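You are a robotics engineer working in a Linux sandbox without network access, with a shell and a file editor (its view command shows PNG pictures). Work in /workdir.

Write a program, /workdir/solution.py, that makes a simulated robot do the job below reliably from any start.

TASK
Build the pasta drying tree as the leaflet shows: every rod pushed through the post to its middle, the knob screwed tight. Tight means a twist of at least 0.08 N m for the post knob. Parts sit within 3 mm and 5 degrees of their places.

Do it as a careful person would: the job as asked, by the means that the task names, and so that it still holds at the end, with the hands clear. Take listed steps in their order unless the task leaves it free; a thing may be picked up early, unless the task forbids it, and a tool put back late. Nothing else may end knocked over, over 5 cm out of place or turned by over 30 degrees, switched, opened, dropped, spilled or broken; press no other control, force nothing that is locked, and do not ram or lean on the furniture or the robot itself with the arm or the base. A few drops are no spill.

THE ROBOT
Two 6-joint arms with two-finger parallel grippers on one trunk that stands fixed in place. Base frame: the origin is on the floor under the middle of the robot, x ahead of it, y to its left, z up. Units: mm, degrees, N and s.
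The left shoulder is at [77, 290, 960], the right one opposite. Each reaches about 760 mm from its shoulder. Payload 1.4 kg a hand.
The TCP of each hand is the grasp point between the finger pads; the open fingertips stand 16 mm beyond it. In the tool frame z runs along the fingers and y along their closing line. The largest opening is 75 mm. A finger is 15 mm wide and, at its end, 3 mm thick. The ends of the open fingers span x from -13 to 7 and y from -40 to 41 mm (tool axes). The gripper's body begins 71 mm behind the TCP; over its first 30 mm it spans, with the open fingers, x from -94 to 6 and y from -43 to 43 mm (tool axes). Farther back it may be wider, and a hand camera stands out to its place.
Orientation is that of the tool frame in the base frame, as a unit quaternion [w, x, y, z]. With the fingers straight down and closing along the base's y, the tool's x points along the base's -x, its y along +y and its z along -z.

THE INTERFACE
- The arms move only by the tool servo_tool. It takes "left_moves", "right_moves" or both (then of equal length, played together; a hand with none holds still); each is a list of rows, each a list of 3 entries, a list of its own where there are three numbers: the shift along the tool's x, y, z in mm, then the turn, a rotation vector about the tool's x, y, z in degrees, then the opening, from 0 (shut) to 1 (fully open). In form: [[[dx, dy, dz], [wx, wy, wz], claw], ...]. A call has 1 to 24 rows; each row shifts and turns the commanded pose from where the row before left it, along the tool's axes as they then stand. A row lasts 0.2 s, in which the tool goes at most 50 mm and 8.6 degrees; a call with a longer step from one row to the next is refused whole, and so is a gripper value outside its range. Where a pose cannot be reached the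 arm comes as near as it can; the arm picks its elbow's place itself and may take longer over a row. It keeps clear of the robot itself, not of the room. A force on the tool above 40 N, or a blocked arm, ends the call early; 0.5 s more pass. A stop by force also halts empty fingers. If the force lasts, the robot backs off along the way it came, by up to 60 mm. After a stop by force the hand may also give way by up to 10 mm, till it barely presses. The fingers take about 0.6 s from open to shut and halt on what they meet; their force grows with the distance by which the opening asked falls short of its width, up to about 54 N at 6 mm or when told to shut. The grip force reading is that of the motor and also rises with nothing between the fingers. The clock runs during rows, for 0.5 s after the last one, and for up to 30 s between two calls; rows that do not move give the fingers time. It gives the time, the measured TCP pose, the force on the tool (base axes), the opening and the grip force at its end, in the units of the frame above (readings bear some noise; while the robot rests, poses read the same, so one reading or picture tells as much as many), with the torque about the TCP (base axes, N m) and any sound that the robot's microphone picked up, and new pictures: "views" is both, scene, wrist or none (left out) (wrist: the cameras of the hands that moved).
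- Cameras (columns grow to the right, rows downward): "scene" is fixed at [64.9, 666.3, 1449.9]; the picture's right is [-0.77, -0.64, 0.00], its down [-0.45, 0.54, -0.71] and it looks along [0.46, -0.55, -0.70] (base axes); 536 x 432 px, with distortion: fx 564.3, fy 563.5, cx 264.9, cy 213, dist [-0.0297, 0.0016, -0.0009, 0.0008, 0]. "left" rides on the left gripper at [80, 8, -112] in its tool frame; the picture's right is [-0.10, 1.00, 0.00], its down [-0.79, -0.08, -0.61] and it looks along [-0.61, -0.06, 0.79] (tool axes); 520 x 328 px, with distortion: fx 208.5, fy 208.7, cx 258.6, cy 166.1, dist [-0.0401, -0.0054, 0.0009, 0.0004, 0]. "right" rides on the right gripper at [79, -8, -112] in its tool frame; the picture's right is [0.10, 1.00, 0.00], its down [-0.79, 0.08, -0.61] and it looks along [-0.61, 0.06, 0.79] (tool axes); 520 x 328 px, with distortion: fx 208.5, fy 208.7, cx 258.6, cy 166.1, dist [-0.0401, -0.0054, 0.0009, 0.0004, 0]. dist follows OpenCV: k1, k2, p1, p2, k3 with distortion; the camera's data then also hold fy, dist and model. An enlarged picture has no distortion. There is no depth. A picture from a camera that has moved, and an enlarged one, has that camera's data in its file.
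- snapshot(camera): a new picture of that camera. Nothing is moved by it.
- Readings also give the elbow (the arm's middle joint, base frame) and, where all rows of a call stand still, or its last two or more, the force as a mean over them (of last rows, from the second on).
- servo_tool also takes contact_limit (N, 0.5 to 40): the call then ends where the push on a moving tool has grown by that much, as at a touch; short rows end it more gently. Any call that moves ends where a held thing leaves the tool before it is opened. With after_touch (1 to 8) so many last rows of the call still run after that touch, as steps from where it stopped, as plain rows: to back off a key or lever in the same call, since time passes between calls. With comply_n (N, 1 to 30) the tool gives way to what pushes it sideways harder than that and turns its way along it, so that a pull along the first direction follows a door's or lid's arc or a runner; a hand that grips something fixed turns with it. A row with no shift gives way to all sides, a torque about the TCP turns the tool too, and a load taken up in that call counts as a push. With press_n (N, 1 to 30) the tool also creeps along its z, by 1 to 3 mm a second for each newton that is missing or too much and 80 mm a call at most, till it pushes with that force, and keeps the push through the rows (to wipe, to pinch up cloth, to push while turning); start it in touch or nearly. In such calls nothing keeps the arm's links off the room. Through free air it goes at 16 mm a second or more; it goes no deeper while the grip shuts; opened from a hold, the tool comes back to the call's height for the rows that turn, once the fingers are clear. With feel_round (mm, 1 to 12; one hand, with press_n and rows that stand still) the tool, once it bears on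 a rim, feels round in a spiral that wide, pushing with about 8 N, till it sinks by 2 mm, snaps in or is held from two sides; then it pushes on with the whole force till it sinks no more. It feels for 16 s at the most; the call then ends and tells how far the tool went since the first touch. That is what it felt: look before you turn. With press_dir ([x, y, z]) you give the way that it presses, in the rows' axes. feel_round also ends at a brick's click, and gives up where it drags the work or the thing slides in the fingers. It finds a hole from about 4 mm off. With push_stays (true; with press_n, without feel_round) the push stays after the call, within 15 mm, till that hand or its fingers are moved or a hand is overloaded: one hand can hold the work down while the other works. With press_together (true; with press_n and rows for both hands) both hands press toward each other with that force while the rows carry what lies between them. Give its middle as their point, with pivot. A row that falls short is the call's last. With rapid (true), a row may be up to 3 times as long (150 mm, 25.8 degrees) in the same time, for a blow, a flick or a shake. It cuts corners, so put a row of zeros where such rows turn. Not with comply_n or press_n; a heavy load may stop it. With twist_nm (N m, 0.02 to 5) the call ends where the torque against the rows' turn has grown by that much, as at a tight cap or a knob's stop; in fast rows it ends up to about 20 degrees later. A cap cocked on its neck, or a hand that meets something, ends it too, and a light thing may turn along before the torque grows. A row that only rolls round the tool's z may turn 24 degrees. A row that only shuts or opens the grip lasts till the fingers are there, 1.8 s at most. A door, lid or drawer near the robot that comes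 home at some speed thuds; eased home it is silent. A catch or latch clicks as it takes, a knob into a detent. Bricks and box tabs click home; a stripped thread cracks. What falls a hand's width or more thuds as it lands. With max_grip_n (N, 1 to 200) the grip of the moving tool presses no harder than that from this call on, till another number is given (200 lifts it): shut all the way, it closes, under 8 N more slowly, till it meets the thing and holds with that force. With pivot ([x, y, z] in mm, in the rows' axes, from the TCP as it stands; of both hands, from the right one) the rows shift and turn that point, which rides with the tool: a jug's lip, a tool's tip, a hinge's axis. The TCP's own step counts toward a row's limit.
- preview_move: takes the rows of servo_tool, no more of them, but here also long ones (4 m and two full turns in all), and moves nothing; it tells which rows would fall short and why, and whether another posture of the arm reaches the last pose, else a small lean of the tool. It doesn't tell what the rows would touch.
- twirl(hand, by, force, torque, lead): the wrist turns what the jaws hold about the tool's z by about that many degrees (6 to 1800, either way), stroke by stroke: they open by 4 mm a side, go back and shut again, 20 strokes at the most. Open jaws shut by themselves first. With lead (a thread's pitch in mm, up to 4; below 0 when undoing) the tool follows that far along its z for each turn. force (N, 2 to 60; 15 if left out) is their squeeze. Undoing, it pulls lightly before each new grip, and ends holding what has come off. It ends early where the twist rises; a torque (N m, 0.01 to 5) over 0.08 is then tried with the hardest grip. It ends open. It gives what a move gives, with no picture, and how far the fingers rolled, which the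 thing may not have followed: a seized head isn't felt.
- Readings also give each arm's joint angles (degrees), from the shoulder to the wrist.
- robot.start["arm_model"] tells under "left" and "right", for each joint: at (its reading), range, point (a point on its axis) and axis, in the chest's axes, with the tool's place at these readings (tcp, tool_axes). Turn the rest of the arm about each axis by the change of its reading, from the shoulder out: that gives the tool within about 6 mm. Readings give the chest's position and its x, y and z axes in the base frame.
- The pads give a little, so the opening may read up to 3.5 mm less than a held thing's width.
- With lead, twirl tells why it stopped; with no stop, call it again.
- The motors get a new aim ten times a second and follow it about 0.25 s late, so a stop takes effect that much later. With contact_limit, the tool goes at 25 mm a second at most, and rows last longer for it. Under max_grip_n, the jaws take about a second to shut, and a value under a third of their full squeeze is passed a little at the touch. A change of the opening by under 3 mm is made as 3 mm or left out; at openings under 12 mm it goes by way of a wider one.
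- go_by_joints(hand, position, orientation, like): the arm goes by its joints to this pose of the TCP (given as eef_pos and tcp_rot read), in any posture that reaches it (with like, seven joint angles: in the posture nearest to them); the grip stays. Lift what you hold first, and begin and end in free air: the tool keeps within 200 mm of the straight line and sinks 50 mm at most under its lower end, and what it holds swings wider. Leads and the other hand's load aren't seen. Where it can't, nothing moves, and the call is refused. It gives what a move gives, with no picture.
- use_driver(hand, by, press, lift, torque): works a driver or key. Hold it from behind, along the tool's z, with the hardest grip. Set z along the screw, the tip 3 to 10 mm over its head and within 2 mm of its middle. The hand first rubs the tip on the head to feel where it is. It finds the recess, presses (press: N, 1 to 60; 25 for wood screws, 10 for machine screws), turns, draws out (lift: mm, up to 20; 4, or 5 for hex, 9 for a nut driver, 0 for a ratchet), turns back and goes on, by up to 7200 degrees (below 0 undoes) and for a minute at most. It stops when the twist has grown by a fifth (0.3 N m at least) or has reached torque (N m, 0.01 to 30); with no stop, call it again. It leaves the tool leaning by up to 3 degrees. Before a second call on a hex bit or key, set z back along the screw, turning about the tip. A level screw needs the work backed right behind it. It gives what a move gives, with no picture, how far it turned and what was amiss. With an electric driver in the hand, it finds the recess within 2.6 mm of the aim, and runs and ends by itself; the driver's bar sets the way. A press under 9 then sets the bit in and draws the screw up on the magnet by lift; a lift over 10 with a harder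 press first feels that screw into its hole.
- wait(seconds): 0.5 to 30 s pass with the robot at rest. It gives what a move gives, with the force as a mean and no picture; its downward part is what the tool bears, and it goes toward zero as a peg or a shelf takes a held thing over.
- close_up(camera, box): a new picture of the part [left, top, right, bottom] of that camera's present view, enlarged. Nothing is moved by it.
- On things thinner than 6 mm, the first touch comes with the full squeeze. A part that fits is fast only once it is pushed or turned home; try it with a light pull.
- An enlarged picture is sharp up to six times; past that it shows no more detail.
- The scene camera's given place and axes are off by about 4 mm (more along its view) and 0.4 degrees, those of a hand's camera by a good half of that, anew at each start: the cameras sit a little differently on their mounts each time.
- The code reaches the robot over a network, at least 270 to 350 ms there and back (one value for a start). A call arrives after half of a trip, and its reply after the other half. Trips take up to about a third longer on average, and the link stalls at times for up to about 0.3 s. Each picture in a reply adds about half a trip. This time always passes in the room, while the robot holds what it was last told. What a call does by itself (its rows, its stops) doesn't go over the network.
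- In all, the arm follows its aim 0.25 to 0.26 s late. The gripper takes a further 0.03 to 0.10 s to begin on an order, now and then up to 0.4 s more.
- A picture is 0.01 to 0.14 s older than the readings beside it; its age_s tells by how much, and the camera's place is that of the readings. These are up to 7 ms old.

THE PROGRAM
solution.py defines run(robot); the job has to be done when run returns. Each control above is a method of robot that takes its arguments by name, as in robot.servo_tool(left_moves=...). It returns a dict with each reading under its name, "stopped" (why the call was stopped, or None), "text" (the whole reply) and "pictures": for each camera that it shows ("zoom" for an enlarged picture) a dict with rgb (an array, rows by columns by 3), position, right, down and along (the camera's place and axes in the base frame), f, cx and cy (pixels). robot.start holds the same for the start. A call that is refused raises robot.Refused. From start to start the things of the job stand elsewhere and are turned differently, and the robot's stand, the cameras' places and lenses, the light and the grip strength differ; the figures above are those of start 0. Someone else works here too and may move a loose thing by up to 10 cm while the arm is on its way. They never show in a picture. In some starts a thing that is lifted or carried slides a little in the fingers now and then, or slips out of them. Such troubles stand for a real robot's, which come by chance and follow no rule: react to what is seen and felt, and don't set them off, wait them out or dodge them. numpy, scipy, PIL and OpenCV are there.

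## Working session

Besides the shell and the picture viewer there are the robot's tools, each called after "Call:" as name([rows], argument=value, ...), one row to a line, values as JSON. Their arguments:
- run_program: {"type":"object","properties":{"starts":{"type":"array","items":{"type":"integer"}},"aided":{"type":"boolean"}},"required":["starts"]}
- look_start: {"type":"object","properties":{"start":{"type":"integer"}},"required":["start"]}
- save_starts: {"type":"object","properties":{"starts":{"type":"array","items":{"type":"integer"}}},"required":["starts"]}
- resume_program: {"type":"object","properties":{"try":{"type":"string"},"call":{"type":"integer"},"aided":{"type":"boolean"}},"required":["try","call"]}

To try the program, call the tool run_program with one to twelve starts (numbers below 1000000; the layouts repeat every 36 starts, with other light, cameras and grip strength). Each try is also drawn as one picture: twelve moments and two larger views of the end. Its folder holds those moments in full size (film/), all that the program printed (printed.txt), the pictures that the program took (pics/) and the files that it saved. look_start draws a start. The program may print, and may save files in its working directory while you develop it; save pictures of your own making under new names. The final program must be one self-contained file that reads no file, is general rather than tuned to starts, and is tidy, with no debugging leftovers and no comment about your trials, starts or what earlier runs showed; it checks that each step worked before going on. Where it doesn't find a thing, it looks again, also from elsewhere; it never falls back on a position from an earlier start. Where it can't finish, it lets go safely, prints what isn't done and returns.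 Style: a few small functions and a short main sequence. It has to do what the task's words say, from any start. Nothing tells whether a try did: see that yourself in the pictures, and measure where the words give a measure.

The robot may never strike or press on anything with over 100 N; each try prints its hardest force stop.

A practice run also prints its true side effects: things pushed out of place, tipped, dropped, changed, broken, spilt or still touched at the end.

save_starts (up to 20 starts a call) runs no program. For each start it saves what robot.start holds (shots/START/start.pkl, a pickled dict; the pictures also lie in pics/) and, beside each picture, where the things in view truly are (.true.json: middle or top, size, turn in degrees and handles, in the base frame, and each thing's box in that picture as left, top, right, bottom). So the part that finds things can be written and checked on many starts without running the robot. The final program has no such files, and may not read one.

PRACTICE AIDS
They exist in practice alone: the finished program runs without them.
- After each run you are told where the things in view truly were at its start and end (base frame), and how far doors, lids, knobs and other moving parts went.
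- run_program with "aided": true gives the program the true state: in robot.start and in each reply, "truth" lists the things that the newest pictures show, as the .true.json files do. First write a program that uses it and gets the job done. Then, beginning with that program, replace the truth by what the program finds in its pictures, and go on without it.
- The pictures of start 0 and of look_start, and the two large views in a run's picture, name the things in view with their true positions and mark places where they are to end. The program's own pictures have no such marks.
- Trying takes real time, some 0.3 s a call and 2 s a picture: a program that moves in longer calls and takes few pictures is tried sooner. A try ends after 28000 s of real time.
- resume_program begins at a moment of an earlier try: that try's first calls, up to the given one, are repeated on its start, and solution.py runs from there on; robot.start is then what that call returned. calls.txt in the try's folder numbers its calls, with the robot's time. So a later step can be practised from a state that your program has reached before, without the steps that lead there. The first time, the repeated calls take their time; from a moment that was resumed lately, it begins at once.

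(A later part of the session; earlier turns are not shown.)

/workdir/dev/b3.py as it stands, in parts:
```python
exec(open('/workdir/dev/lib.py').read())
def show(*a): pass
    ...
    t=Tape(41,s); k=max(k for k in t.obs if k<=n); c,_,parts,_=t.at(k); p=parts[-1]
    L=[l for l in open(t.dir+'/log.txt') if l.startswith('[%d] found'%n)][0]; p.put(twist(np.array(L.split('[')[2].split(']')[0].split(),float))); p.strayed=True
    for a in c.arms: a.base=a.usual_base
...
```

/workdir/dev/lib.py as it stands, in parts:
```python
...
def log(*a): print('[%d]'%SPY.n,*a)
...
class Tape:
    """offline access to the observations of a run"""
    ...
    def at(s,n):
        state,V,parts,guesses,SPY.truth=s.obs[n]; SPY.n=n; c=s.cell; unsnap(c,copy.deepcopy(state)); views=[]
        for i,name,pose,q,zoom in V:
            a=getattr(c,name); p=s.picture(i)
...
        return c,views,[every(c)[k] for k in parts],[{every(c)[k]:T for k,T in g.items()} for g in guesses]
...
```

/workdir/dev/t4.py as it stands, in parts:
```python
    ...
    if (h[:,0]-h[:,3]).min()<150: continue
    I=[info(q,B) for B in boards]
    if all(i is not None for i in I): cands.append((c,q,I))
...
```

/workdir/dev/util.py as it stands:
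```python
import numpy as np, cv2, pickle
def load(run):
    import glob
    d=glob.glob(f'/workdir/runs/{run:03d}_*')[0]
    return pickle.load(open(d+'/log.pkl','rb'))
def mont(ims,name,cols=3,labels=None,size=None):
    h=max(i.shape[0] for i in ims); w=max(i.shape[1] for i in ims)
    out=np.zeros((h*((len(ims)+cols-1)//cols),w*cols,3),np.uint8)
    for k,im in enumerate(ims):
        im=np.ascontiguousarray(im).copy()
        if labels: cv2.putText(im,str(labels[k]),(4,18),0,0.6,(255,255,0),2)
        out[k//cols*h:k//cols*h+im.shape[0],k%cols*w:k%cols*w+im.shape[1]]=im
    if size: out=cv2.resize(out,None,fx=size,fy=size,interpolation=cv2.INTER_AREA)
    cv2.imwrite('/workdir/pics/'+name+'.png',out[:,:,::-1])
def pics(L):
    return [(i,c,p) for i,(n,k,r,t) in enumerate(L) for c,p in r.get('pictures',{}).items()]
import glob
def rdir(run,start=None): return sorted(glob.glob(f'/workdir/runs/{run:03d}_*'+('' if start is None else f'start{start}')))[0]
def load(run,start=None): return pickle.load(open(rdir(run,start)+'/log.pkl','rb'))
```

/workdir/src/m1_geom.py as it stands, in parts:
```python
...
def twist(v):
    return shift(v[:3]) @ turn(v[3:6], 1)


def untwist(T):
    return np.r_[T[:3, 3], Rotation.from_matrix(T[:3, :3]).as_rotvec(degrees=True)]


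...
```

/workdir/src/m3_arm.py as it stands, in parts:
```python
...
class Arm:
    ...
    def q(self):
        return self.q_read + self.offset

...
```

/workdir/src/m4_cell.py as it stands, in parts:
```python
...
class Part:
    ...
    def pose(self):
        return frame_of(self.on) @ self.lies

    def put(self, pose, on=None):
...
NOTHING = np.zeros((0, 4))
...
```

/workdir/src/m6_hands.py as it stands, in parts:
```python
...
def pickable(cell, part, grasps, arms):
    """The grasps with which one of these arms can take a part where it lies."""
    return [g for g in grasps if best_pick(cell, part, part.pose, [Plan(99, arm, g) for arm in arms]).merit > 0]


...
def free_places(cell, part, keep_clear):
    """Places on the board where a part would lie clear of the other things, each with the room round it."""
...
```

```bash
cd /workdir; sed -n 331,600p src/m7_steps.py; cat src/m5_see.py
```

```text
        if doubt < .35 and np.abs(strays).max() < limit and len(rounds) == 1:
            break
        if len(rounds) == 2 and np.ptp(rounds, axis=0).max() < 1:
            break
    for rod, measured in zip(cell.rods, np.median(rounds, 0)):
        rod.lies = backed(rod.lies, stray(rod) - measured)
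    return [rod for rod in cell.rods if abs(stray(rod)) > limit]


def end_grasp(cell, rod):
    """The best plan for taking a rod in the post by one of its ends."""
    plans, obstacles = [], cell.things(rod)
    for end, pitch, roll, spin in grid((1, -1), range(0, 121, 15), (0, 180), (0, -25, 25, -50, 50)):
        from_above = hand_pose(apply(rod.pose, [0, 0, 126 * end]), heading(-end * rod.pose[:3, 2]), pitch, roll)
        grasp = turn(Z, spin) @ inv(rod.pose) @ from_above
        for arm in cell.arms:
            merit = cell.merit(arm, [backed(rod.pose @ grasp, d) for d in (0, CLEAR)], obstacles, rod.opening)
            plans.append(Plan(merit * (1 - abs(spin) / 80), arm, grasp))
    return best_of(plan for plan in plans if plan.merit > 0)


def trim_rod(cell, rod):
    """Moves a rod that has crept back to its middle; turns the tree first where no hand reaches its ends."""
    def serves(angle):
        with supposing(post, post.pose @ turn(Z, angle)):
            return end_grasp(cell, rod).merit > 3

    post, error = cell.post, stray(rod)
    turn_tree(cell, next(filter(serves, sorted(range(-80, 81, 20), key=abs)), 0))
    plan = end_grasp(cell, rod)
    if plan.merit <= 0:
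        raise Trouble("the rod's ends are out of reach")
    arm = plan.arm
    log('trim', round(rod.lies[2, 3]), round(error, 1), arm.name, round(plan.merit, 1), untwist(rod.pose @ plan.grasp)) #dev
    cell.park(arm.partner)
    arm.opening = rod.opening
    cell.travel(arm, backed(rod.pose @ plan.grasp, CLEAR))
    for distance in (24, 0):
        observe(cell, [arm.look()], post, rod)
        arm.glide(backed(rod.pose @ plan.grasp, distance), step=6)
    arm.settle(rod.pose @ plan.grasp, 1)
    arm.set_fingers(0, max_grip_n=6)
    move, start = shift((np.sign(error) / 2 - error) * rod.pose[:3, 2]), arm.tool
    arm.glide(move @ arm.wanted, step=1)
    arm.settle(move @ start, .7)
    log('   moved', (arm.tool - start)[:3, 3] @ rod.pose[:3, :3]) #dev
    rod.lies = backed(rod.lies, stray(rod))
    arm.set_fingers(rod.opening)
    arm.glide(backed(arm.tool, CLEAR))


def true_rods(cell, limit):
    """Sees to it that no rod is more than so far off its middle."""
    for _ in range(4):
        crept = crept_rods(cell, limit)
        if not crept:
            return
        for rod in crept:
            trim_rod(cell, rod)
    raise Trouble("the rods do not stay at their middles")


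# ---------------------------------------------------------------- the knob

STUD = 12       # how far it stands out of the post


def set_knob(cell):
    knob, post = cell.knob, cell.post
    top = shift(apply(post.pose, [0, 0, POST_TOP]))
    goals = [[top @ shift(0, 0, z) @ turn(Z, azimuth + a) for z, a in ((0, 0), (STUD + 24, 0), (5, -40))]
             for azimuth in range(-60, 91, 10)]
    goal = fetch(cell, knob, knob.grasps[:1], goals)
    goal[0] = post.pose @ shift(0, 0, POST_TOP) @ turn(Z, heading((inv(post.pose) @ goal[0])[:3, 0]))
    joint = Joint(cell, knob, turn(X, 180), post, goal, STUD)
    arm = joint.arm
    cell.travel(arm, joint.tool_at(-22))
    joint.station_eye([level((turn(Z, a) @ arm.tool)[:3, 2]) for a in (70, -70)])
    joint.see()
    joint.line_up(2, .7)
    for drop in (8 - joint.error[2], 4, 4):
        if joint.error[2] < 4.5:
            arm.glide(lifted(arm.wanted, -drop), step=2)
            joint.see()
    if joint.error[2] < 3:
        raise Trouble("the knob missed the stud")
    arm.press = knob.lies[:3, 3], -1.5 * Z
    with contextlib.suppress(Trouble):
        arm.glide(joint.tool_at(joint.error[2] + 1, turn(Z, 40)), step=20)
    arm.press = None
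    joint.let_go()
    arm.glide(backed(arm.tool, CLEAR))


class Swing:
    """A hand that swings to and fro round the knob. Looks keep it on the axis, for rocking the post shifts the rods."""

    def __init__(self, cell):
        self.cell, self.knob, height = cell, cell.knob, cell.knob.lies[2, 3] + 24
        self.arm, azimuth, self.sweep = reach_top(cell, height, (-75, -60, -45, -30), self.knob.opening)
        self.ends = [self.arm.ik(on_axis(cell, height, azimuth + a)) for a in (0, self.sweep)]
        self.errors = [np.inf, np.inf]

    def go(self, share, press=0):
        self.arm.press = np.zeros(3), -press * Z
        self.arm.glide(between(*map(self.arm.fk, self.ends), share), step=24)
        self.arm.press = None

    def mend(self, end):
        """Corrects the end at which the open hand stands; tells how far the tree has turned."""
        arm, knob = self.arm, self.knob
        views = [arm.look(), arm.look(round_about(knob.pose[:3, 3], 45))]
        angle = see_tree(self.cell, views, knob, turns=range(end * self.sweep, 0, 15))
        error = apply(knob.pose, [0, 0, 24 - .5 * end]) - arm.tool[:3, 3]
        self.errors[end] = norm(error)
        self.ends[end] = arm.ik(shift(error * (1 if norm(error) > 2.5 else .5)) @ arm.fk(self.ends[end]))
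        log('   knob', end, round(knob.lies[2, 3] - POST_TOP, 2), 'error', error, 'tree turned', round(angle, 1)) #dev
        return angle

    def grip(self):
        """Swings with open fingers until both ends are true, then grips the knob."""
        for k in range(8):
            self.arm.confirm()
            self.go(0)
            self.mend(0)
            if max(self.errors) < 2 + .3 * k:
                return self.arm.set_fingers(0, max_grip_n=25)
            self.go(1)
            self.mend(1)
        raise Trouble("the hand does not stay on the knob")

    def let_go(self):
        """Opens the fingers at the end of a stroke; tells how far the tree was taken along."""
        self.arm.set_fingers(self.knob.width + 13)
        return self.mend(1)

    def leave(self):
        self.arm.set_fingers(self.knob.opening)
        self.arm.glide(backed(self.arm.tool, CLEAR))


def knob_gap(cell):
    return cell.knob.lies[2, 3] - POST_TOP


def run_knob_down(cell):
    """Screws the knob on until it is all but down."""
    if cell.knob.on is not cell.post:
        set_knob(cell)
    swing = Swing(cell)
    for _ in range(int(360 * (knob_gap(cell) + 1) / -swing.sweep)):
        swing.grip()
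        swing.go(1)
        if swing.let_go() < -7 or knob_gap(cell) < 1.7:
            return swing.leave()
    raise Trouble("the knob does not go down")


def tighten_knob(cell):
    """Turns the knob until it drags the whole tree round, even while the hand bears down on it."""
    swing, press = Swing(cell), 0
    for _ in range(int(360 * (knob_gap(cell) + 1.5) / -swing.sweep)):
        swing.grip()
        for share in np.linspace(0, 1, swing.sweep // -15 + 1)[1:]:
            swing.go(share, press)
            if see_tree(cell, [swing.arm.look()], turns=(-8, -16)) < -7:
                log('   dragged', press) #dev
                if press and knob_gap(cell) < 2.5:
                    return swing.leave()
                press = 5
        swing.let_go()
    raise Trouble("the knob does not get tight")


# ---------------------------------------------------------------- the job

STEPS = [("find the parts", survey), ("choose the site", choose_site), ("lay the lower foot", lay_lower_foot),
         ("mount the cross foot", mount_cross_foot), ("stand the post", stand_post),
         *[(f"fit rod {k + 1}", functools.partial(fit_rod, hole=hole)) for k, hole in enumerate(HOLES)],
         ("centre the rods", functools.partial(true_rods, limit=1.9)), ("screw the knob on", run_knob_down),
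         ("centre the rods again", functools.partial(true_rods, limit=1.7)), ("tighten the knob", tighten_knob),
         ("check the rods", functools.partial(true_rods, limit=2.3))]


def back_off(cell, arm):
    """Takes a hand out of where it may touch something, and notes if it has lost its load."""
    arm.press = None
    if arm.holds and not gripping(arm):
        arm.holds.put(None)
    if arm.holds:
        if arm.way_out is not None:
            arm.glide(arm.way_out, step=4)
        return
    if arm.opening == 0:
        arm.set_fingers(min(FULL_OPEN, arm.width + 19))
    if cell.clearance(arm, arm.q, cell.things())[0] < 15:
        arm.glide(backed(arm.tool, CLEAR), step=8)


def find_tree(cell, views):
    """Finds the tree anew by its feet."""
    feet, post = cell.feet, cell.post
    before, stands = feet.pose, inv(feet.lies)
    find(cell, [feet], views)
    angle = wrap(heading(feet.pose[:3, 0]) - heading(before[:3, 0]), 90)
    standing = shift((feet.pose - before)[:3, 3] * [1, 1, 0]) @ before @ turn(Z, angle)
    post.put(standing @ stands)
    feet.put(standing, post)


def recover(cell, trouble):
    """Takes both hands out of harm's way, and looks for whatever has gone astray."""
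    for arm in cell.arms:
        with contextlib.suppress(Trouble, cell.robot.Refused):
            back_off(cell, arm)
    if cell.site is None:
        return
    views = [arm.look() for arm in cell.arms]
    if isinstance(trouble, Missing):
        part = trouble.part
        if cell.feet.on is part:
            find_tree(cell, views)
        elif part.on is None:
            part.put(None)
        elif isinstance(part.on, Arm) and not ill_held(part):
            see_swung(cell, part)
        elif part.misses > 1 and isinstance(part.on, Part):
            find(cell, [part], views)
    find(cell, [part for part in cell.parts if part.lies is None], views)


def attempt(cell, step):
    """Tries a step several times, and tells whether it worked."""
    trouble = None
    for _ in range(8):
        try:
            if trouble:
                recover(cell, trouble)
            step(cell)
            return True
        except (Trouble, cell.robot.Refused) as error:
            trouble = error
            print(trouble)
            log('TROUBLE', trouble, where()) #dev
    return False


def withdraw(cell):
    """Lays down whatever is still held and takes the hands clear."""
    for arm in cell.arms:
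        with contextlib.suppress(Trouble, cell.robot.Refused):
            if arm.holds:
                set_aside(cell, arm.holds, NOTHING)
            cell.park(arm)


def run(robot):
    cell = Cell(robot)
    steps = list(STEPS)
    while steps and attempt(cell, steps[0][1]):
        steps.pop(0)
    withdraw(cell)
    print("Not done: " + ", ".join(name for name, _ in steps) if steps else "The tree is built.")


# ---------------------------------------------------------------- keeping track of parts

ARM_DOUBT = np.array([2.5, 2.5, 2.5, .5, .5, .5])


def freedom(thing):
    """The frame in which an arm or a part may be off, by how much as a rule, and by how much after a mishap."""
    if isinstance(thing, Arm):
        return thing.tool, thing.doubt * ARM_DOUBT, thing.doubt * ARM_DOUBT * 1.5
    if isinstance(thing.on, Arm):
        return np.eye(4), (1.5, .6, 1.5, 1.2, 1.5, .8), (6, .5, 6, 3, 6, 1)
    if thing.on:
        on_axis = shift(*-thing.lies[:2, 3], 0) @ thing.lies
        return on_axis, (.3, .3, 3, 1, 1, 0), (0, 0, 12, 0, 0, 0)
    if thing.pushed:
        return shift(thing.lies[:3, 3]), (.8, .8, .5, 1.5, 1.5, 1), (4, 4, 1, 2, 2, 3)
    if thing.askew:
        return shift(thing.lies[:3, 3]), (2.5, 2.5, 2.5, 2, 2, 2), (10, 10, 5, 5, 5, 5)
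    return shift(thing.lies[:3, 3]), (2.5, 2.5, 0, 0, 0, 2), (14, 14, 0, 0, 0, 6)


def displaced(thing, state, v):
    pivot = freedom(thing)[0]
    return pivot @ twist(v) @ inv(pivot) @ state


def slides(cell, part):
    """Guesses at where a held part is if it has slid down between the fingers."""
    if not isinstance(part.on, Arm) or part in cell.rods:
        return []
    down = -part.on.tool[2, :3] * [1, 0, 1]
    return [{part: shift(distance * down) @ part.lies} for distance in (7, 14, 21)]


def unhidden(cell, part):
    """A part's outline without what the other parts hide."""
    balls = np.vstack([NOTHING] + [carried(p.pose, p.balls) for p in cell.parts if p is not part and p.known])
    balls = carried(inv(part.pose), balls[balls[:, 2] > apply(part.pose, part.balls[:, :3])[:, 2].min() - 30])
    balls = balls[cdist(balls[:, :3], part.balls[:, :3]).min(1) < 160]

    def shape(eye):
        outline = part.shape(eye)
        outline = outline[outline[:, 7] > 0]
        filled = (outline[:, 6] == DARK) & (cdist(outline[:, :3], balls[:, :3]) < balls[:, 3] + 1).any(1)
        return only(outline, ~filled & ~behind_balls(outline[:, :3], eye, balls))
    return shape


def without_fingers(view, parts):
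    """The view with its hand's fingers painted over, unless they are at one of the parts."""
    fingers = carried(view.arm.tool, finger_balls(view.arm.width) + [0, 0, 0, 5])
    return view if any(gap(fingers, carried(p.pose, p.balls)) < 12 for p in parts) else view.without(fingers)


def fit_state(views, start, guess, shapes, reaches):
    """Fits the poses of some arms and parts to the views, beginning at a guess.

    start has each one's pose on what bears it; that is kept as far as the views do not speak against it."""
    arms, pivots = [thing for thing in start if isinstance(thing, Arm)], [freedom(thing)[0] for thing in start]
    chains = [(pivot, inv(pivot) @ state) for pivot, state in zip(pivots, start.values())]
    fixed = {part.on: frame_of(part.on) for part in shapes}
    as_taken = [(arm, arm.tool, [view for view in views if view.arm is arm]) for arm in arms]

    def state(x):
        return {thing: a @ twist(v) @ b for thing, (a, b), v in zip(start, chains, x.reshape(-1, 6))}

    def model(x):
        poses = state(x)
        for part in shapes:
            poses[part] = poses.get(part.on, fixed[part.on]) @ poses[part]
        return [(tool @ inv(poses[arm]) @ poses[part], shapes[part], *own)
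                for arm, tool, own in as_taken for part in shapes]

    x = np.ravel([untwist(inv(a) @ guess.get(thing, start[thing]) @ inv(b)) for thing, (a, b) in zip(start, chains)])
    fit = Fit(views, model, np.hypot(np.ravel([freedom(thing)[1] for thing in start]), x / 2), reaches, x)
    fit.state, fit.pairs = state(fit.x), list(itertools.product(arms, shapes))
    fit.things = model(fit.x) #dev
    return fit


def weak(fit):
    """The arms and parts whose outlines lie badly on the pictures."""
    supports = [fit.support(k) for k in range(len(fit.pairs))]
    return [thing for pair, (found, shown) in zip(fit.pairs, supports) if found < .6 * shown - 2 for thing in pair]


def needed(cell, part, shown, before, after):
    """How many edge points have to bear out a part; for a loose one the more, the farther it seems to have gone."""
    if part.on or cell.feet.on is part:
        return .45 * shown - 4
    jump = sum(norm((after[thing] - before[thing])[:3, 3]) for thing in before if thing is part or thing in cell.arms)
    return shown * (.52 + .2 * ramp(jump, 10, 20))


def observe(cell, views, *parts, guesses=()):
    """Measures parts (bearers first) and the arms that took the views; guesses are other places for the parts.

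    Gives the doubt that remains of each part's pose."""
    for view in views:
        view.pose = view.arm.camera_at(view.q_read)
    views, shapes = [without_fingers(view, parts) for view in views], {part: unhidden(cell, part) for part in parts}
    start = {**{view.arm: view.arm.tool for view in views}, **{part: part.lies for part in parts}}
    wide, coarse = [view for view in views if view.zoom < 1.01], (7, 4, 2)
    guesses = [{}, *guesses, *(guess for part in parts for guess in slides(cell, part))]
    fits = [fit_state(wide, start, guess, shapes, coarse) for guess in guesses]
    best = max(fits, key=lambda fit: fit.score)
    scores = [int(f.score) for f in fits] #dev
    for _ in range(24):
        if suspects := weak(best):
            thing = suspects[cell.random.integers(len(suspects))]
            guess = {thing: displaced(thing, start[thing], cell.random.normal(0, freedom(thing)[2]))}
            fit = fit_state(wide, start, {**best.state, **guess}, shapes, coarse)
            best = fit if fit.score > best.score + 4 else best
            scores.append(int(fit.score)) #dev
    fit = fit_state(views, start, best.state, shapes, (2.5, 1.5, .8))
    noted(views, fit, start, scores) #dev
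    for part in parts:
        found, shown = fit.support(*[k for k, (_, other) in enumerate(fit.pairs) if part in (other, other.on)])
        part.misses = part.misses + 1 if found < needed(cell, part, shown, start, fit.state) or fit.count < 12 else 0
        if part.misses:
            raise Missing(part)
    for thing, pose in fit.state.items():
        if isinstance(thing, Arm):
            thing.base, thing.doubt = pose @ inv(thing.tool) @ thing.base, .03
        elif isinstance(thing.on, Part):
            thing.lies = thing.lies @ shift(0, 0, (inv(thing.lies) @ pose)[2, 3])
        else:
            thing.lies = pose
    return np.sqrt(np.diag(inv(fit.information))).reshape(-1, 6)[-len(parts):]


def viewpoints(cell, eye, marks, wanted, keep_out, margin):
    """Poses from which a hand's camera sees the marks from about one of the wanted directions, best first."""
    options, wanted, focus = [], unit(np.array(wanted, float)), marks.mean(0)
    hiding = eye.partner.bulk()
    for _ in range(3000):
        ideal = wanted[cell.random.integers(len(wanted))]
        way, far = unit(ideal + cell.random.normal(0, cell.random.uniform(.1, .7), 3)), cell.random.uniform(125, 320)
        camera = (frame(focus + far * way, cell.random.normal(size=3), -way)
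                  @ turn(Y, cell.random.uniform(-28, 28)) @ turn(X, -20))
        q = eye.ik(camera @ inv(eye.camera))
        if eye.slack(q) > 4:
            hidden = behind_balls(marks, camera[:3, 3], hiding).mean()
            options.append((6 * norm(way - ideal) + 6 * hidden + far / 50 + norm((q - eye.q) * TRAVEL) / 150, q))
    obstacles = np.vstack([cell.things(), hiding, keep_out])
    for _, q in sorted(options, key=lambda option: option[0]):
        if cell.clearance(eye, q, obstacles)[0] > margin:
            yield eye.fk(q)


def watch(cell, arm, tools, opening, place, wanted, keep_out):
    """Takes the other hand's camera to where it sees a place while this hand goes through these poses."""
    eye, q = arm.partner, [arm.ik(backed(tool, d)) for tool in tools for d in (0, CLEAR)]
    keep_out = np.vstack([keep_out] + [arm.balls(q, opening) for q in q if np.isfinite(q).all()])
    for margin in (22, 22, 18, 18, 14, 14):
        for pose in itertools.islice(viewpoints(cell, eye, round_about(place, 12), wanted, keep_out, margin), 4):
            with contextlib.suppress(Trouble):
                return cell.travel(eye, pose)
    raise Trouble(f"the {eye.name} hand finds no place to look from")


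def round_about(point, size):
    return point + size * np.vstack([np.eye(3), -np.eye(3)])
```

```bash
cd /workdir; cat dev/lib.py; cat dev/x1.py; grep -n "CRADLE\|PEGS\|^RACK\|^HOLES\|^POST_\|^BOARD\|^TABLE" src/m1* src/m2* src/m3*
```

```text
import glob,pickle,json,os,sys; sys.path.insert(0,'/workdir/dev')
from util import *
for f in sorted(glob.glob('/workdir/'+os.environ.get('SRC','src')+'/m*.py'))+['/workdir/dev/draw.py','/workdir/dev/harness.py']: exec(compile(open(f).read(),f,'exec'))
def log(*a): print('[%d]'%SPY.n,*a)
def record(*a): pass
def start_truth(s):
    T={}
    for c in ['scene','left','right']:
        for t in json.load(open(f'/workdir/shots/{s}/pics/000_{c}.true.json'))['things']: T[(t['name'],tuple(t['centre']))]=t
    return list(T.values())
def true_board(s):
    T=start_truth(s); b=[t for t in T if t['name']=='dowel board'][0]
    ys=np.array([t['centre'][:2] for t in T if t['name']=='drying rod']); return shift(*b['centre'][:2],752)@turn(Z,-np.degrees(np.polyfit(ys[:,1],ys[:,0],1)[0]))
class Still:
    Refused=type('Refused',(Exception,),{})
    def __init__(s,start): s.start=start
def records(run,start=None):
    f=open(rdir(run,start)+'/rec.pkl','rb'); out=[]
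    while True:
        try: out.append(pickle.load(f))
        except EOFError: return out
class Tape:
    """offline access to the observations of a run"""
    def __init__(s,run,start=None):
        s.dir=rdir(run,start); R=records(run,start); s.calls={r[1]:r[2:] for r in R if r[0]=='call'}
        s.obs={r[1]:r[2:] for r in R if r[0]=='observe'}
        s.files=sorted((f for f in glob.glob(s.dir+'/pics/*.png') if not os.path.basename(f).startswith('000_')),key=lambda f:int(os.path.basename(f).split('_')[0]))
        os.makedirs('/tmp/off',exist_ok=True); os.chdir('/tmp/off')
        s.cell=Cell(Spy(Still([r for r in R if r[0]=='start'][0][1])))
    def picture(s,i):
        p=json.load(open(s.files[i][:-3]+'json')); p['rgb']=cv2.imread(s.files[i])[:,:,::-1].copy(); return p
    def at(s,n):
        state,V,parts,guesses,SPY.truth=s.obs[n]; SPY.n=n; c=s.cell; unsnap(c,copy.deepcopy(state)); views=[]
        for i,name,pose,q,zoom in V:
            a=getattr(c,name); p=s.picture(i)
            if zoom<1.01: p.update(fy=a.lens.first.focal[1],dist=a.lens.first.dist)
            v=View(p,pose,a.lens.balance,zoom); v.arm,v.q_read,v.index=a,q,i; views.append(v)
        return c,views,[every(c)[k] for k in parts],[{every(c)[k]:T for k,T in g.items()} for g in guesses]
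def snapshots(t,ck,first=0,last=10**6):
    """wide views of a Tape between two calls, posed by the calibration in a checkpoint"""
    n,_,state,_=pickle.load(open(t.dir+'/ck_%s.pkl'%ck,'rb')); c=t.cell; unsnap(c,state); views=[]; i=0; reply=None; SPY.n=n
    for k in sorted(t.calls):
        name,args,r=t.calls[k]
        if 'left_eef_pos' in r: reply=r
        if name in('snapshot','close_up'):
            if name=='snapshot' and first<=k<=last and args['camera']!='scene':
                a=getattr(c,args['camera']); a.take_reading(reply); p=t.picture(i); p.update(fy=a.lens.first.focal[1],dist=a.lens.first.dist)
                v=View(p,a.camera_at(a.q_read),a.lens.balance,1); v.arm,v.q_read,v.index=a,a.q_read,i; views.append(v)
            i+=1
    return c,views
# stress test: parts are let fall soon after they are picked
RATE = .25
FALL = dict(rows=None, picking=False)
_pick = pick
def pick(cell, part, plan):
    FALL.update(picking=part, rows=None)
    try: _pick(cell, part, plan)
    finally: FALL['picking'] = False
_sf = Arm.set_fingers
def set_fingers(self, opening, **k):
    FALL['rows'] = None
    _sf(self, opening, **k)
    if opening == 0 and FALL['picking']:
        rng = np.random.default_rng(int(SPY.last['t'] * 10) + int(abs(self.as_read[1, 3]) * 10))
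        part = FALL['picking']
        if rng.random() < (RATE if part.name == 'rod' else RATE * 1.4): FALL.update(rows=int(rng.integers(3, 25)), claw=part.opening / 75, name=part.name)
Arm.set_fingers = set_fingers
def servo_tool(s, **k):
    call = s.__getattr__('servo_tool')
    if FALL['rows'] is None: return call(**k)
    key = [a for a in k if a.endswith('_moves')][0]; rows = k[key]
    if rows[0][2] > 0: return call(**k)
    if FALL['rows'] >= len(rows):
        FALL['rows'] -= len(rows); return call(**k)
    j, FALL['rows'] = FALL['rows'], None
    r = call(**{key: rows[:j] + [[a, b, FALL['claw']] for a, b, _ in rows[j:j + 2]]})
    r = call(**{key: [[[0, 0, 0], [0, 0, 0], 0]] * 2})
    log('LET FALL', FALL['name'], 'at', np.array(r[key[:-5] + 'eef_pos']))
    return dict(r, stopped='the held thing left the tool')
Spy.servo_tool = servo_tool
@guarded
def run(robot): go(robot, **ARGS)
ARGS = {}
src/m1_geom.py:110:TABLE_Z, BOARD_Z = 740, 752
src/m1_geom.py:111:RACK_Y = (-195, -235, -275, -315, -355, 275, 315, 355)
src/m1_geom.py:112:RACK = [shift(0, y, 13) @ turn(Y, 90) for y in RACK_Y]     # rods, in the board's frame
src/m1_geom.py:113:CRADLE = frame([138, 143, 22], Z, -Y)                      # the post, in the board's frame
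src/m1_geom.py:114:PEGS = np.vstack([grid((-100, 100), np.add.outer(RACK_Y, (-6, 6)).ravel(), [9], [8]),
src/m1_geom.py:116:POST_R, POST_TOP, TENON = 18, 290, 22                      # the post's origin is at its shoulder
src/m1_geom.py:118:HOLES = [shift(0, 0, 130 + 20 * i) @ turn(Z, a) @ turn(Y, 90)
src/m1_geom.py:235:    post = moved(CRADLE, post_shape(apply(inv(CRADLE), eye), 16, 4))
```

```bash
cd /workdir; cat src/m3_arm.py
```

```text
# ---------------------------------------------------------------- the arms

JOINT_RANGE = np.array([(-146, 95), (-86, 116), (16, 173), (-86, 86), (4, 176), (-116, 116)])
DEAD_BAND = np.array([.3, .9, .55, .5, .4, .45])           # how far friction lets a joint trail
STIFFNESS = np.array([80, 80, 80, 10, 10, 10]) * np.radians(1)     # of the joints, in N m a degree
FLANGE = shift(166.3, 0, -44) @ turn(Y, 90)
FULL_OPEN = 75
CLEAR = 55                                                 # how far a hand backs away from what it has touched


def chain(a, b, radius, end_radius=None):
    """Balls (x, y, z, radius) that fill a rod from a to b."""
    ends = np.array([[*a, radius], [*b, end_radius or radius]], float)
    return np.linspace(*ends, int(norm(ends[0, :3] - ends[1, :3]) / max(6, ends[:, 3].min())) + 2)


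def carried(T, balls):
    out = np.einsum("...ij,nj->...ni", T[..., :3, :3], balls[:, :3]) + T[..., None, :3, 3]
    return np.concatenate([out, np.broadcast_to(balls[:, 3:], out.shape[:-1] + (1,))], -1)


def hand_pose(place, azimuth, pitch, roll=0):
    """The tool pointing that way and that far down; at no roll its camera hangs below it."""
    return shift(place) @ turn(Z, azimuth) @ turn(Y, 90 + pitch) @ turn(Z, roll)


UPPER_ARM = chain([0, 0, 60], [0, 0, 264], 42)
FOREARM = np.vstack([chain([0, 0, 0], [50, 0, 60], 42), chain([70, 0, 60], [245, 0, 60], 36)])
WRIST = np.vstack([chain([0, 0, 0], [74, 0, 50], 38), chain([74, 0, 0], [74, 0, 50], 38)])
ELBOW_ROOM = 18     # the robot itself keeps these links farther from the other arm than it does the hand


def finger_balls(opening):
    y = opening / 2
    half = np.vstack([chain([-3, y + 2, 10], [-6, y + 7, -58], 7, 13), chain([-16, y + 4, -12], [-46, y + 7, -48], 9, 14),
                      chain([-30, y + 8, -60], [-84, y + 5, -66], 14), chain([-74, 23, -84], [-14, 23, -84], 24)])
    return np.vstack([half, half * [1, -1, 1, 1]])


def hand_balls(opening, side):
    return np.vstack([finger_balls(opening), chain([-44, 0, -160], [-44, 0, -105], 34),
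                      chain([0, 0, -126], [70, 6 * side, -122], 12), [[86, 8 * side, -120, 22]]])


class Arm:
    """One arm with its hand and camera. Joint angles and poses are true ones, not as read."""

    def __init__(self, robot, name):
        self.robot, self.name, self.side = robot, name, 1 if name == "left" else -1
        self.base_as_read = shift(60, 300 * self.side, 960)
        self.base = self.usual_base = self.base_as_read     # pictures shift the base to suit the present posture
        self.doubt = 1                                      # of that shift: 1 after a long move, near 0 after a look
        self.offset = np.zeros(6)
        self.take_reading(robot.start)
        self.rest()
        self.rows, self.opening, self.holds, self.partner = [], FULL_OPEN, None, None
        self.press = None                                   # a point in the tool's frame and the force to exert there
        self.way_out = None                                 # a free pose that it can go straight back to
        self.trail = []                                     # the stations of its last long move
        self.lens = Camera(robot, name)
        self.camera = self.camera_as_read = inv(self.as_read) @ self.lens.first.pose

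    def links(self, q):
        q, s = np.asarray(q, float).T, self.side
        upper = self.base @ turn(Z, -s * q[0]) @ shift(20, 0, 0) @ turn(Y, q[1])
        fore = upper @ shift(0, 0, 264) @ turn(Y, q[2] - 90)
        wrist = fore @ shift(245, 0, 60) @ turn(Y, q[3])
        return upper, fore, wrist, wrist @ shift(74, 0, 0) @ turn(Z, s * (q[4] - 90)) @ turn(X, -s * q[5]) @ FLANGE

    def fk(self, q):
        return self.links(q)[3]

    def ik(self, T):
        """The joint angles for a pose; not a number where it is too far."""
        hand = inv(self.base) @ T @ inv(FLANGE)
        swing = heading(hand[:3, 3])
        hand = turn(Z, -swing) @ hand
        pitch, yaw, roll = Rotation.from_matrix(hand[:3, :3]).as_euler("YZX", degrees=True)
        x, _, z = hand[:3, 3] - [20, 0, 0] - 74 * turn(Y, pitch)[:3, 0]
        a, b, c = 264, np.hypot(245, 60), np.hypot(x, z)
        if not 30 < c < a + b:
            return np.full(6, np.nan)
        lean = heading([z, x]) - np.degrees(np.arccos((a * a + c * c - b * b) / (2 * a * c)))
        bend = heading([245, 60]) + np.degrees(np.arccos((c * c - a * a - b * b) / (2 * a * b)))
        return np.array([-self.side * swing, lean, bend, wrap(pitch - lean - bend + 90),
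                         90 + self.side * yaw, -self.side * roll])

    def slack(self, q):
        """How many degrees the joints are from the ends of their ranges, or how many mm the arm from being straight."""
        read = np.nan_to_num(q, nan=999) - self.offset
        bent = (read[..., 2] - 14) ** 2 / 50
        return np.minimum(np.minimum(read - JOINT_RANGE[:, 0], JOINT_RANGE[:, 1] - read).min(-1), bent)

    def balls(self, q, opening=None, load=np.zeros((0, 4))):
        hand = np.vstack([hand_balls(self.opening if opening is None else opening, self.side), load])
        links = [link + [0, 0, 0, ELBOW_ROOM] for link in (UPPER_ARM, FOREARM, WRIST)]
        return np.concatenate([carried(T, balls) for T, balls in zip(self.links(q), [*links, hand])], -2)

    @property
    def load(self):
        return carried(self.holds.lies, self.holds.balls) if self.holds else np.zeros((0, 4))

    def bulk(self):
        return self.balls(self.q, load=self.load)

    def take_reading(self, reply):
        w, x, y, z = reply[self.name + "_tcp_rot"]
        self.as_read = shift(reply[self.name + "_eef_pos"])
        self.as_read[:3, :3] = Rotation.from_quat([x, y, z, w]).as_matrix()
        self.q_read = self.ik(self.base @ inv(self.base_as_read) @ self.as_read)
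        self.width = reply[self.name + "_width"]
        self.force = np.array(reply[self.name + "_wrist_force"]) #dev

    @property
    def q(self):
        return self.q_read + self.offset

    @property
    def tool(self):
        return self.fk(self.q)

    def sag(self, q):
        """How far each joint has to be set off to bear what the hand holds, and to press as it should."""
        loads = [self.press] if self.press else []
        if self.holds:
            loads.append((apply(self.holds.lies, self.holds.balls[:, :3].mean(0)), self.holds.weight * Z))
        tools = self.fk(q + np.eye(7, 6))
        work = sum((tools @ [*point, 1])[:, :3] @ force for point, force in loads) + np.zeros(7)
        return np.degrees(work[:6] - work[6]) / 1000 / STIFFNESS

    def plan(self, path):
        """Adds rows that lead the joints along a path, each a dead band ahead of where it is wanted."""
        for q in np.asarray(path) - self.offset:
            self.lead = np.clip(self.lead + 6 * (q - self.goal), -DEAD_BAND, DEAD_BAND)
            aim = self.base_as_read @ inv(self.base) @ self.fk(q + self.lead + self.sag(q + self.offset))
            step = untwist(inv(self.aim) @ aim)
            count = int(max(norm(step[:3]) / 48, norm(step[3:]) / 8.3)) + 1
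            for left in range(count, 0, -1):
                step = (untwist(inv(self.aim) @ aim) / left).round(4)
                self.rows.append([step[:3].tolist(), step[3:].tolist(), self.opening / FULL_OPEN])
                self.aim = self.aim @ twist(step)
            self.doubt = min(1, self.doubt + np.abs(q - self.goal).max() / 60)
            self.goal = q

    def play(self, path, preview=False, **options):
        """Moves along a path. A row that falls short would lead all later ones astray, so none may follow it."""
        self.plan(path)
        rows, self.rows, self.doubt, key = self.rows, [], max(self.doubt, .3), self.name + "_moves"
        for first in range(0, len(rows), 24):
            ahead = rows[:-3][first:first + 24]
            if preview and ahead and "fall short" in self.robot.preview_move(**{key: ahead})["text"]:
                self.halt("its way is barred")
            reply = self.robot.servo_tool(**{key: rows[first:first + 24]}, **options)
            self.take_reading(reply)
            self.partner.take_reading(reply)
            if reply["stopped"] or "out of reach" in reply["text"] and rows[first + 24:]:
                self.halt(reply["stopped"] or "it fell short")
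            if "out of reach" in reply["text"]:
                self.confirm()

    def rest(self):
        self.aim, self.goal, self.lead = self.as_read, self.q_read, np.zeros(6)

    def halt(self, why):
        self.rest()
        self.confirm()
        raise Trouble(f"the {self.name} arm was stopped: {why}")

    def confirm(self):
        """States the commanded pose outright, for a long chain of steps drifts; failing that, the present pose."""
        astray = untwist(inv(self.as_read) @ self.aim)
        if norm(astray[:3]) > 45 or norm(astray[3:]) > 12:
            self.halt("it is far from its aim")
        for _ in range(2):
            x, y, z, w = Rotation.from_matrix(self.aim[:3, :3]).as_quat()
            try:
                return self.take_reading(self.robot.go_by_joints(
                    hand=self.name, position=self.aim[:3, 3].tolist(), orientation=[w, x, y, z]))
            except self.robot.Refused:
                self.rest()

    @property
    def wanted(self):
        return self.fk(self.goal + self.offset)

    def straight(self, poses, step):
        """Joint angles along straight lines through the poses, so many mm a row."""
        path = []
        for A, B in zip(poses, poses[1:]):
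            move = untwist(inv(A) @ B)
            count = int(max(norm(move[:3]), 4 * norm(move[3:])) / step) + 1
            path += [self.ik(A @ twist(move * (k + 1) / count)) for k in range(count)]
        if self.slack(np.array(path)).min() < -1.5:
            raise Trouble(f"out of the {self.name} arm's reach")

    def glide(self, *poses, step=12, **options):
        path = self.straight([self.wanted, *poses], step)
        self.play(np.vstack([path, path[-1]]), **options)

    def settle(self, pose, tolerance):
        """Makes up for what friction kept the tool short of a pose."""
        for _ in range(3):
            if norm((pose - self.tool)[:3, 3]) > tolerance:
                self.glide(shift((pose - self.tool)[:3, 3] * .8) @ self.wanted)

    def close_in(self, end, run_up):
        """Comes to a pose from a run-up in the joints, so that each stops out of a steady motion."""
        b = self.ik(end)
        out = np.linspace(self.goal + self.offset, b + run_up, 4)[1:]
        self.play(np.vstack([out, np.linspace(b + run_up, b, 6), b]))

    def run_up(self, start, end):
        step = self.ik(start) - self.ik(end)
        return np.copysign(np.maximum(np.abs(step), 1.2), step)

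    def sweep(self, *stations):
        """Goes by the joints through the stations, easing in and out."""
        stations = [self.goal + self.offset, *stations]
        path = []
        for a, b in zip(stations, stations[1:]):
            count = int(np.abs(b - a).max() / 5) + 3
            path += [a + (b - a) * (1 - np.cos(np.pi * (k + 1) / count)) / 2 for k in range(count)]
        self.play(path + [path[-1]], preview=True)

    def set_fingers(self, opening, **options):
        """Opens or shuts the fingers with the joints at ease, so that none of them jumps."""
        self.goal, self.lead = self.q_read, np.zeros(6)
        self.plan([self.q])
        self.opening = opening
        self.play([self.q] * 2, **options)
        log('  fingers', self.name, opening, self.width) #dev

    def camera_at(self, q_read):
        return self.fk(q_read + self.offset) @ self.camera

    def look(self, at=None):
        view = self.lens.view(self.camera_at(self.q_read), at)
        view.arm, view.q_read = self, self.q_read
        return view
```

```bash
cd /workdir; sed -n 108,122p src/m1_geom.py; cat > dev/b4.py <<'E'
exec(open('/workdir/dev/lib.py').read())
import time
for s,n in ((48,253),(39,415),(42,931)):
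    t=Tape(41,s); k=max(k for k in t.obs if k<=n); c,_,parts,_=t.at(k); p=parts[-1]
    L=[l for l in open(t.dir+'/log.txt') if l.startswith('[%d] found'%n)][0]; print(L.strip()); p.put(twist(np.array(L.split('[')[2].split(']')[0].split(),float))); p.strayed=True
    for a in c.arms: a.base=a.usual_base
    print(p.name,'board',untwist(c.board),'in board', untwist(inv(c.board)@p.pose), 'axis', p.pose[:3,2].round(2), 'x',p.pose[:3,0].round(2))
    print('others',[(q.name,untwist(inv(c.board)@q.pose)[[0,1,5]].round()) for q in c.parts if q is not p and q.known and q.name!='rod'])
    for a in c.arms:
        g=pickable(c,p,p.grasps,[a]); print(a.name,len(g),[i for i,x in enumerate(p.grasps) if any(x is y for y in g)])
    P=list(free_places(c,p,NOTHING)); print(len(P),[ (untwist(inv(c.board)@pl)[:2].round(),round(r)) for pl,r in P[:5]])
E
python3 dev/b4.py
```

```text
# ---------------------------------------------------------------- the kit

TABLE_Z, BOARD_Z = 740, 752
RACK_Y = (-195, -235, -275, -315, -355, 275, 315, 355)
RACK = [shift(0, y, 13) @ turn(Y, 90) for y in RACK_Y]     # rods, in the board's frame
CRADLE = frame([138, 143, 22], Z, -Y)                      # the post, in the board's frame
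PEGS = np.vstack([grid((-100, 100), np.add.outer(RACK_Y, (-6, 6)).ravel(), [9], [8]),
                  grid((120, 138, 156), (-135, 35, 108), [6], [8])])       # balls that fill rack and cradle
POST_R, POST_TOP, TENON = 18, 290, 22                      # the post's origin is at its shoulder
ROUNDING = 1                                               # of the wood's edges
HOLES = [shift(0, 0, 130 + 20 * i) @ turn(Z, a) @ turn(Y, 90)
         for i, a in enumerate((0, 90, 45, 135, 22.5, 112.5, 67.5, 157.5))]
ROD_R, ROD_END, ROD_RING = 5, 140, 26
KNOB = [(12, 0), (12, 13)], [(11, 13.5), (17, 20), (17, 29), (15, 32.5), (8, 38)]   # radius and height

[253] found post [474.8  89.2 793.5 -23.2 114.6 -96.5] True true [549 -28 778] y32 t98 err [ 2.  1. -1.]
post board [380.9 -13.1 752.    0.    0.   -0.4] in board [ 93.2 102.9  41.5 -23.6 114.4 -96.3] axis [ 0.5 -0.8 -0.1] x [-0.8 -0.5 -0.2]
others [('knob', array([-149., -129.,   24.])), ('pair of feet', array([ -6.,  15., -18.]))]
left 0 []
right 32 [1, 2, 3, 4, 5, 6, 7, 8, 46, 47, 48, 49, 50, 51, 52, 53, 91, 92, 93, 94, 95, 96, 97, 98, 99, 100, 101, 102, 103, 104, 105, 147]
159 [(array([138., 143.]), 15), (array([ 138., -147.]), 14), (array([ 138., -147.]), 14), (array([ 138., -147.]), 14), (array([ 89., 235.]), 9)]
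[415] found post [537.2 -58.3 764.6 -13.5  90.8 -41. ] False true [ 666 -102  770] y-108 t90 err [5. 1. 0.]
post board [520.5  75.4 752.    0.    0.    0.4] in board [  15.8 -133.8   12.6  -13.2   90.9  -41.3] axis [ 0.9 -0.3  0. ] x [-0.2 -0.5 -0.8]
others [('knob', array([  30., -154.,   -2.])), ('pair of feet', array([-74., -31., -18.]))]
left 0 []
right 0 []
190 [(array([138., 143.]), 26), (array([ 138., -147.]), 15), (array([ 20., 196.]), 23), (array([ 138., -147.]), 14), (array([ 138., -147.]), 15)]
[931] found rod [ 556.  -242.5  751.    24.4   88.   -24.4] True true [ 555 -241  757] y-31 t90 err [ 1. -2. -6.]
rod board [390.4  12.  752.    0.    0.   -0.1] in board [ 165.9 -254.3   -1.    24.3   88.   -24.3] axis [ 0.9 -0.5 -0. ] x [-0.  0. -1.]
others [('post', array([  4., -16.,  96.])), ('knob', array([-148., -130.,   18.])), ('pair of feet', array([  4., -16.,   6.]))]
left 0 []
right 8 [6, 7, 8, 11, 12, 17, 18, 23]
25 [(array([-23., 162.]), 50), (array([-24., 146.]), 20), (array([-42., 150.]), 48), (array([-25., 145.]), 26), (array([-90., 127.]), 37)]
```

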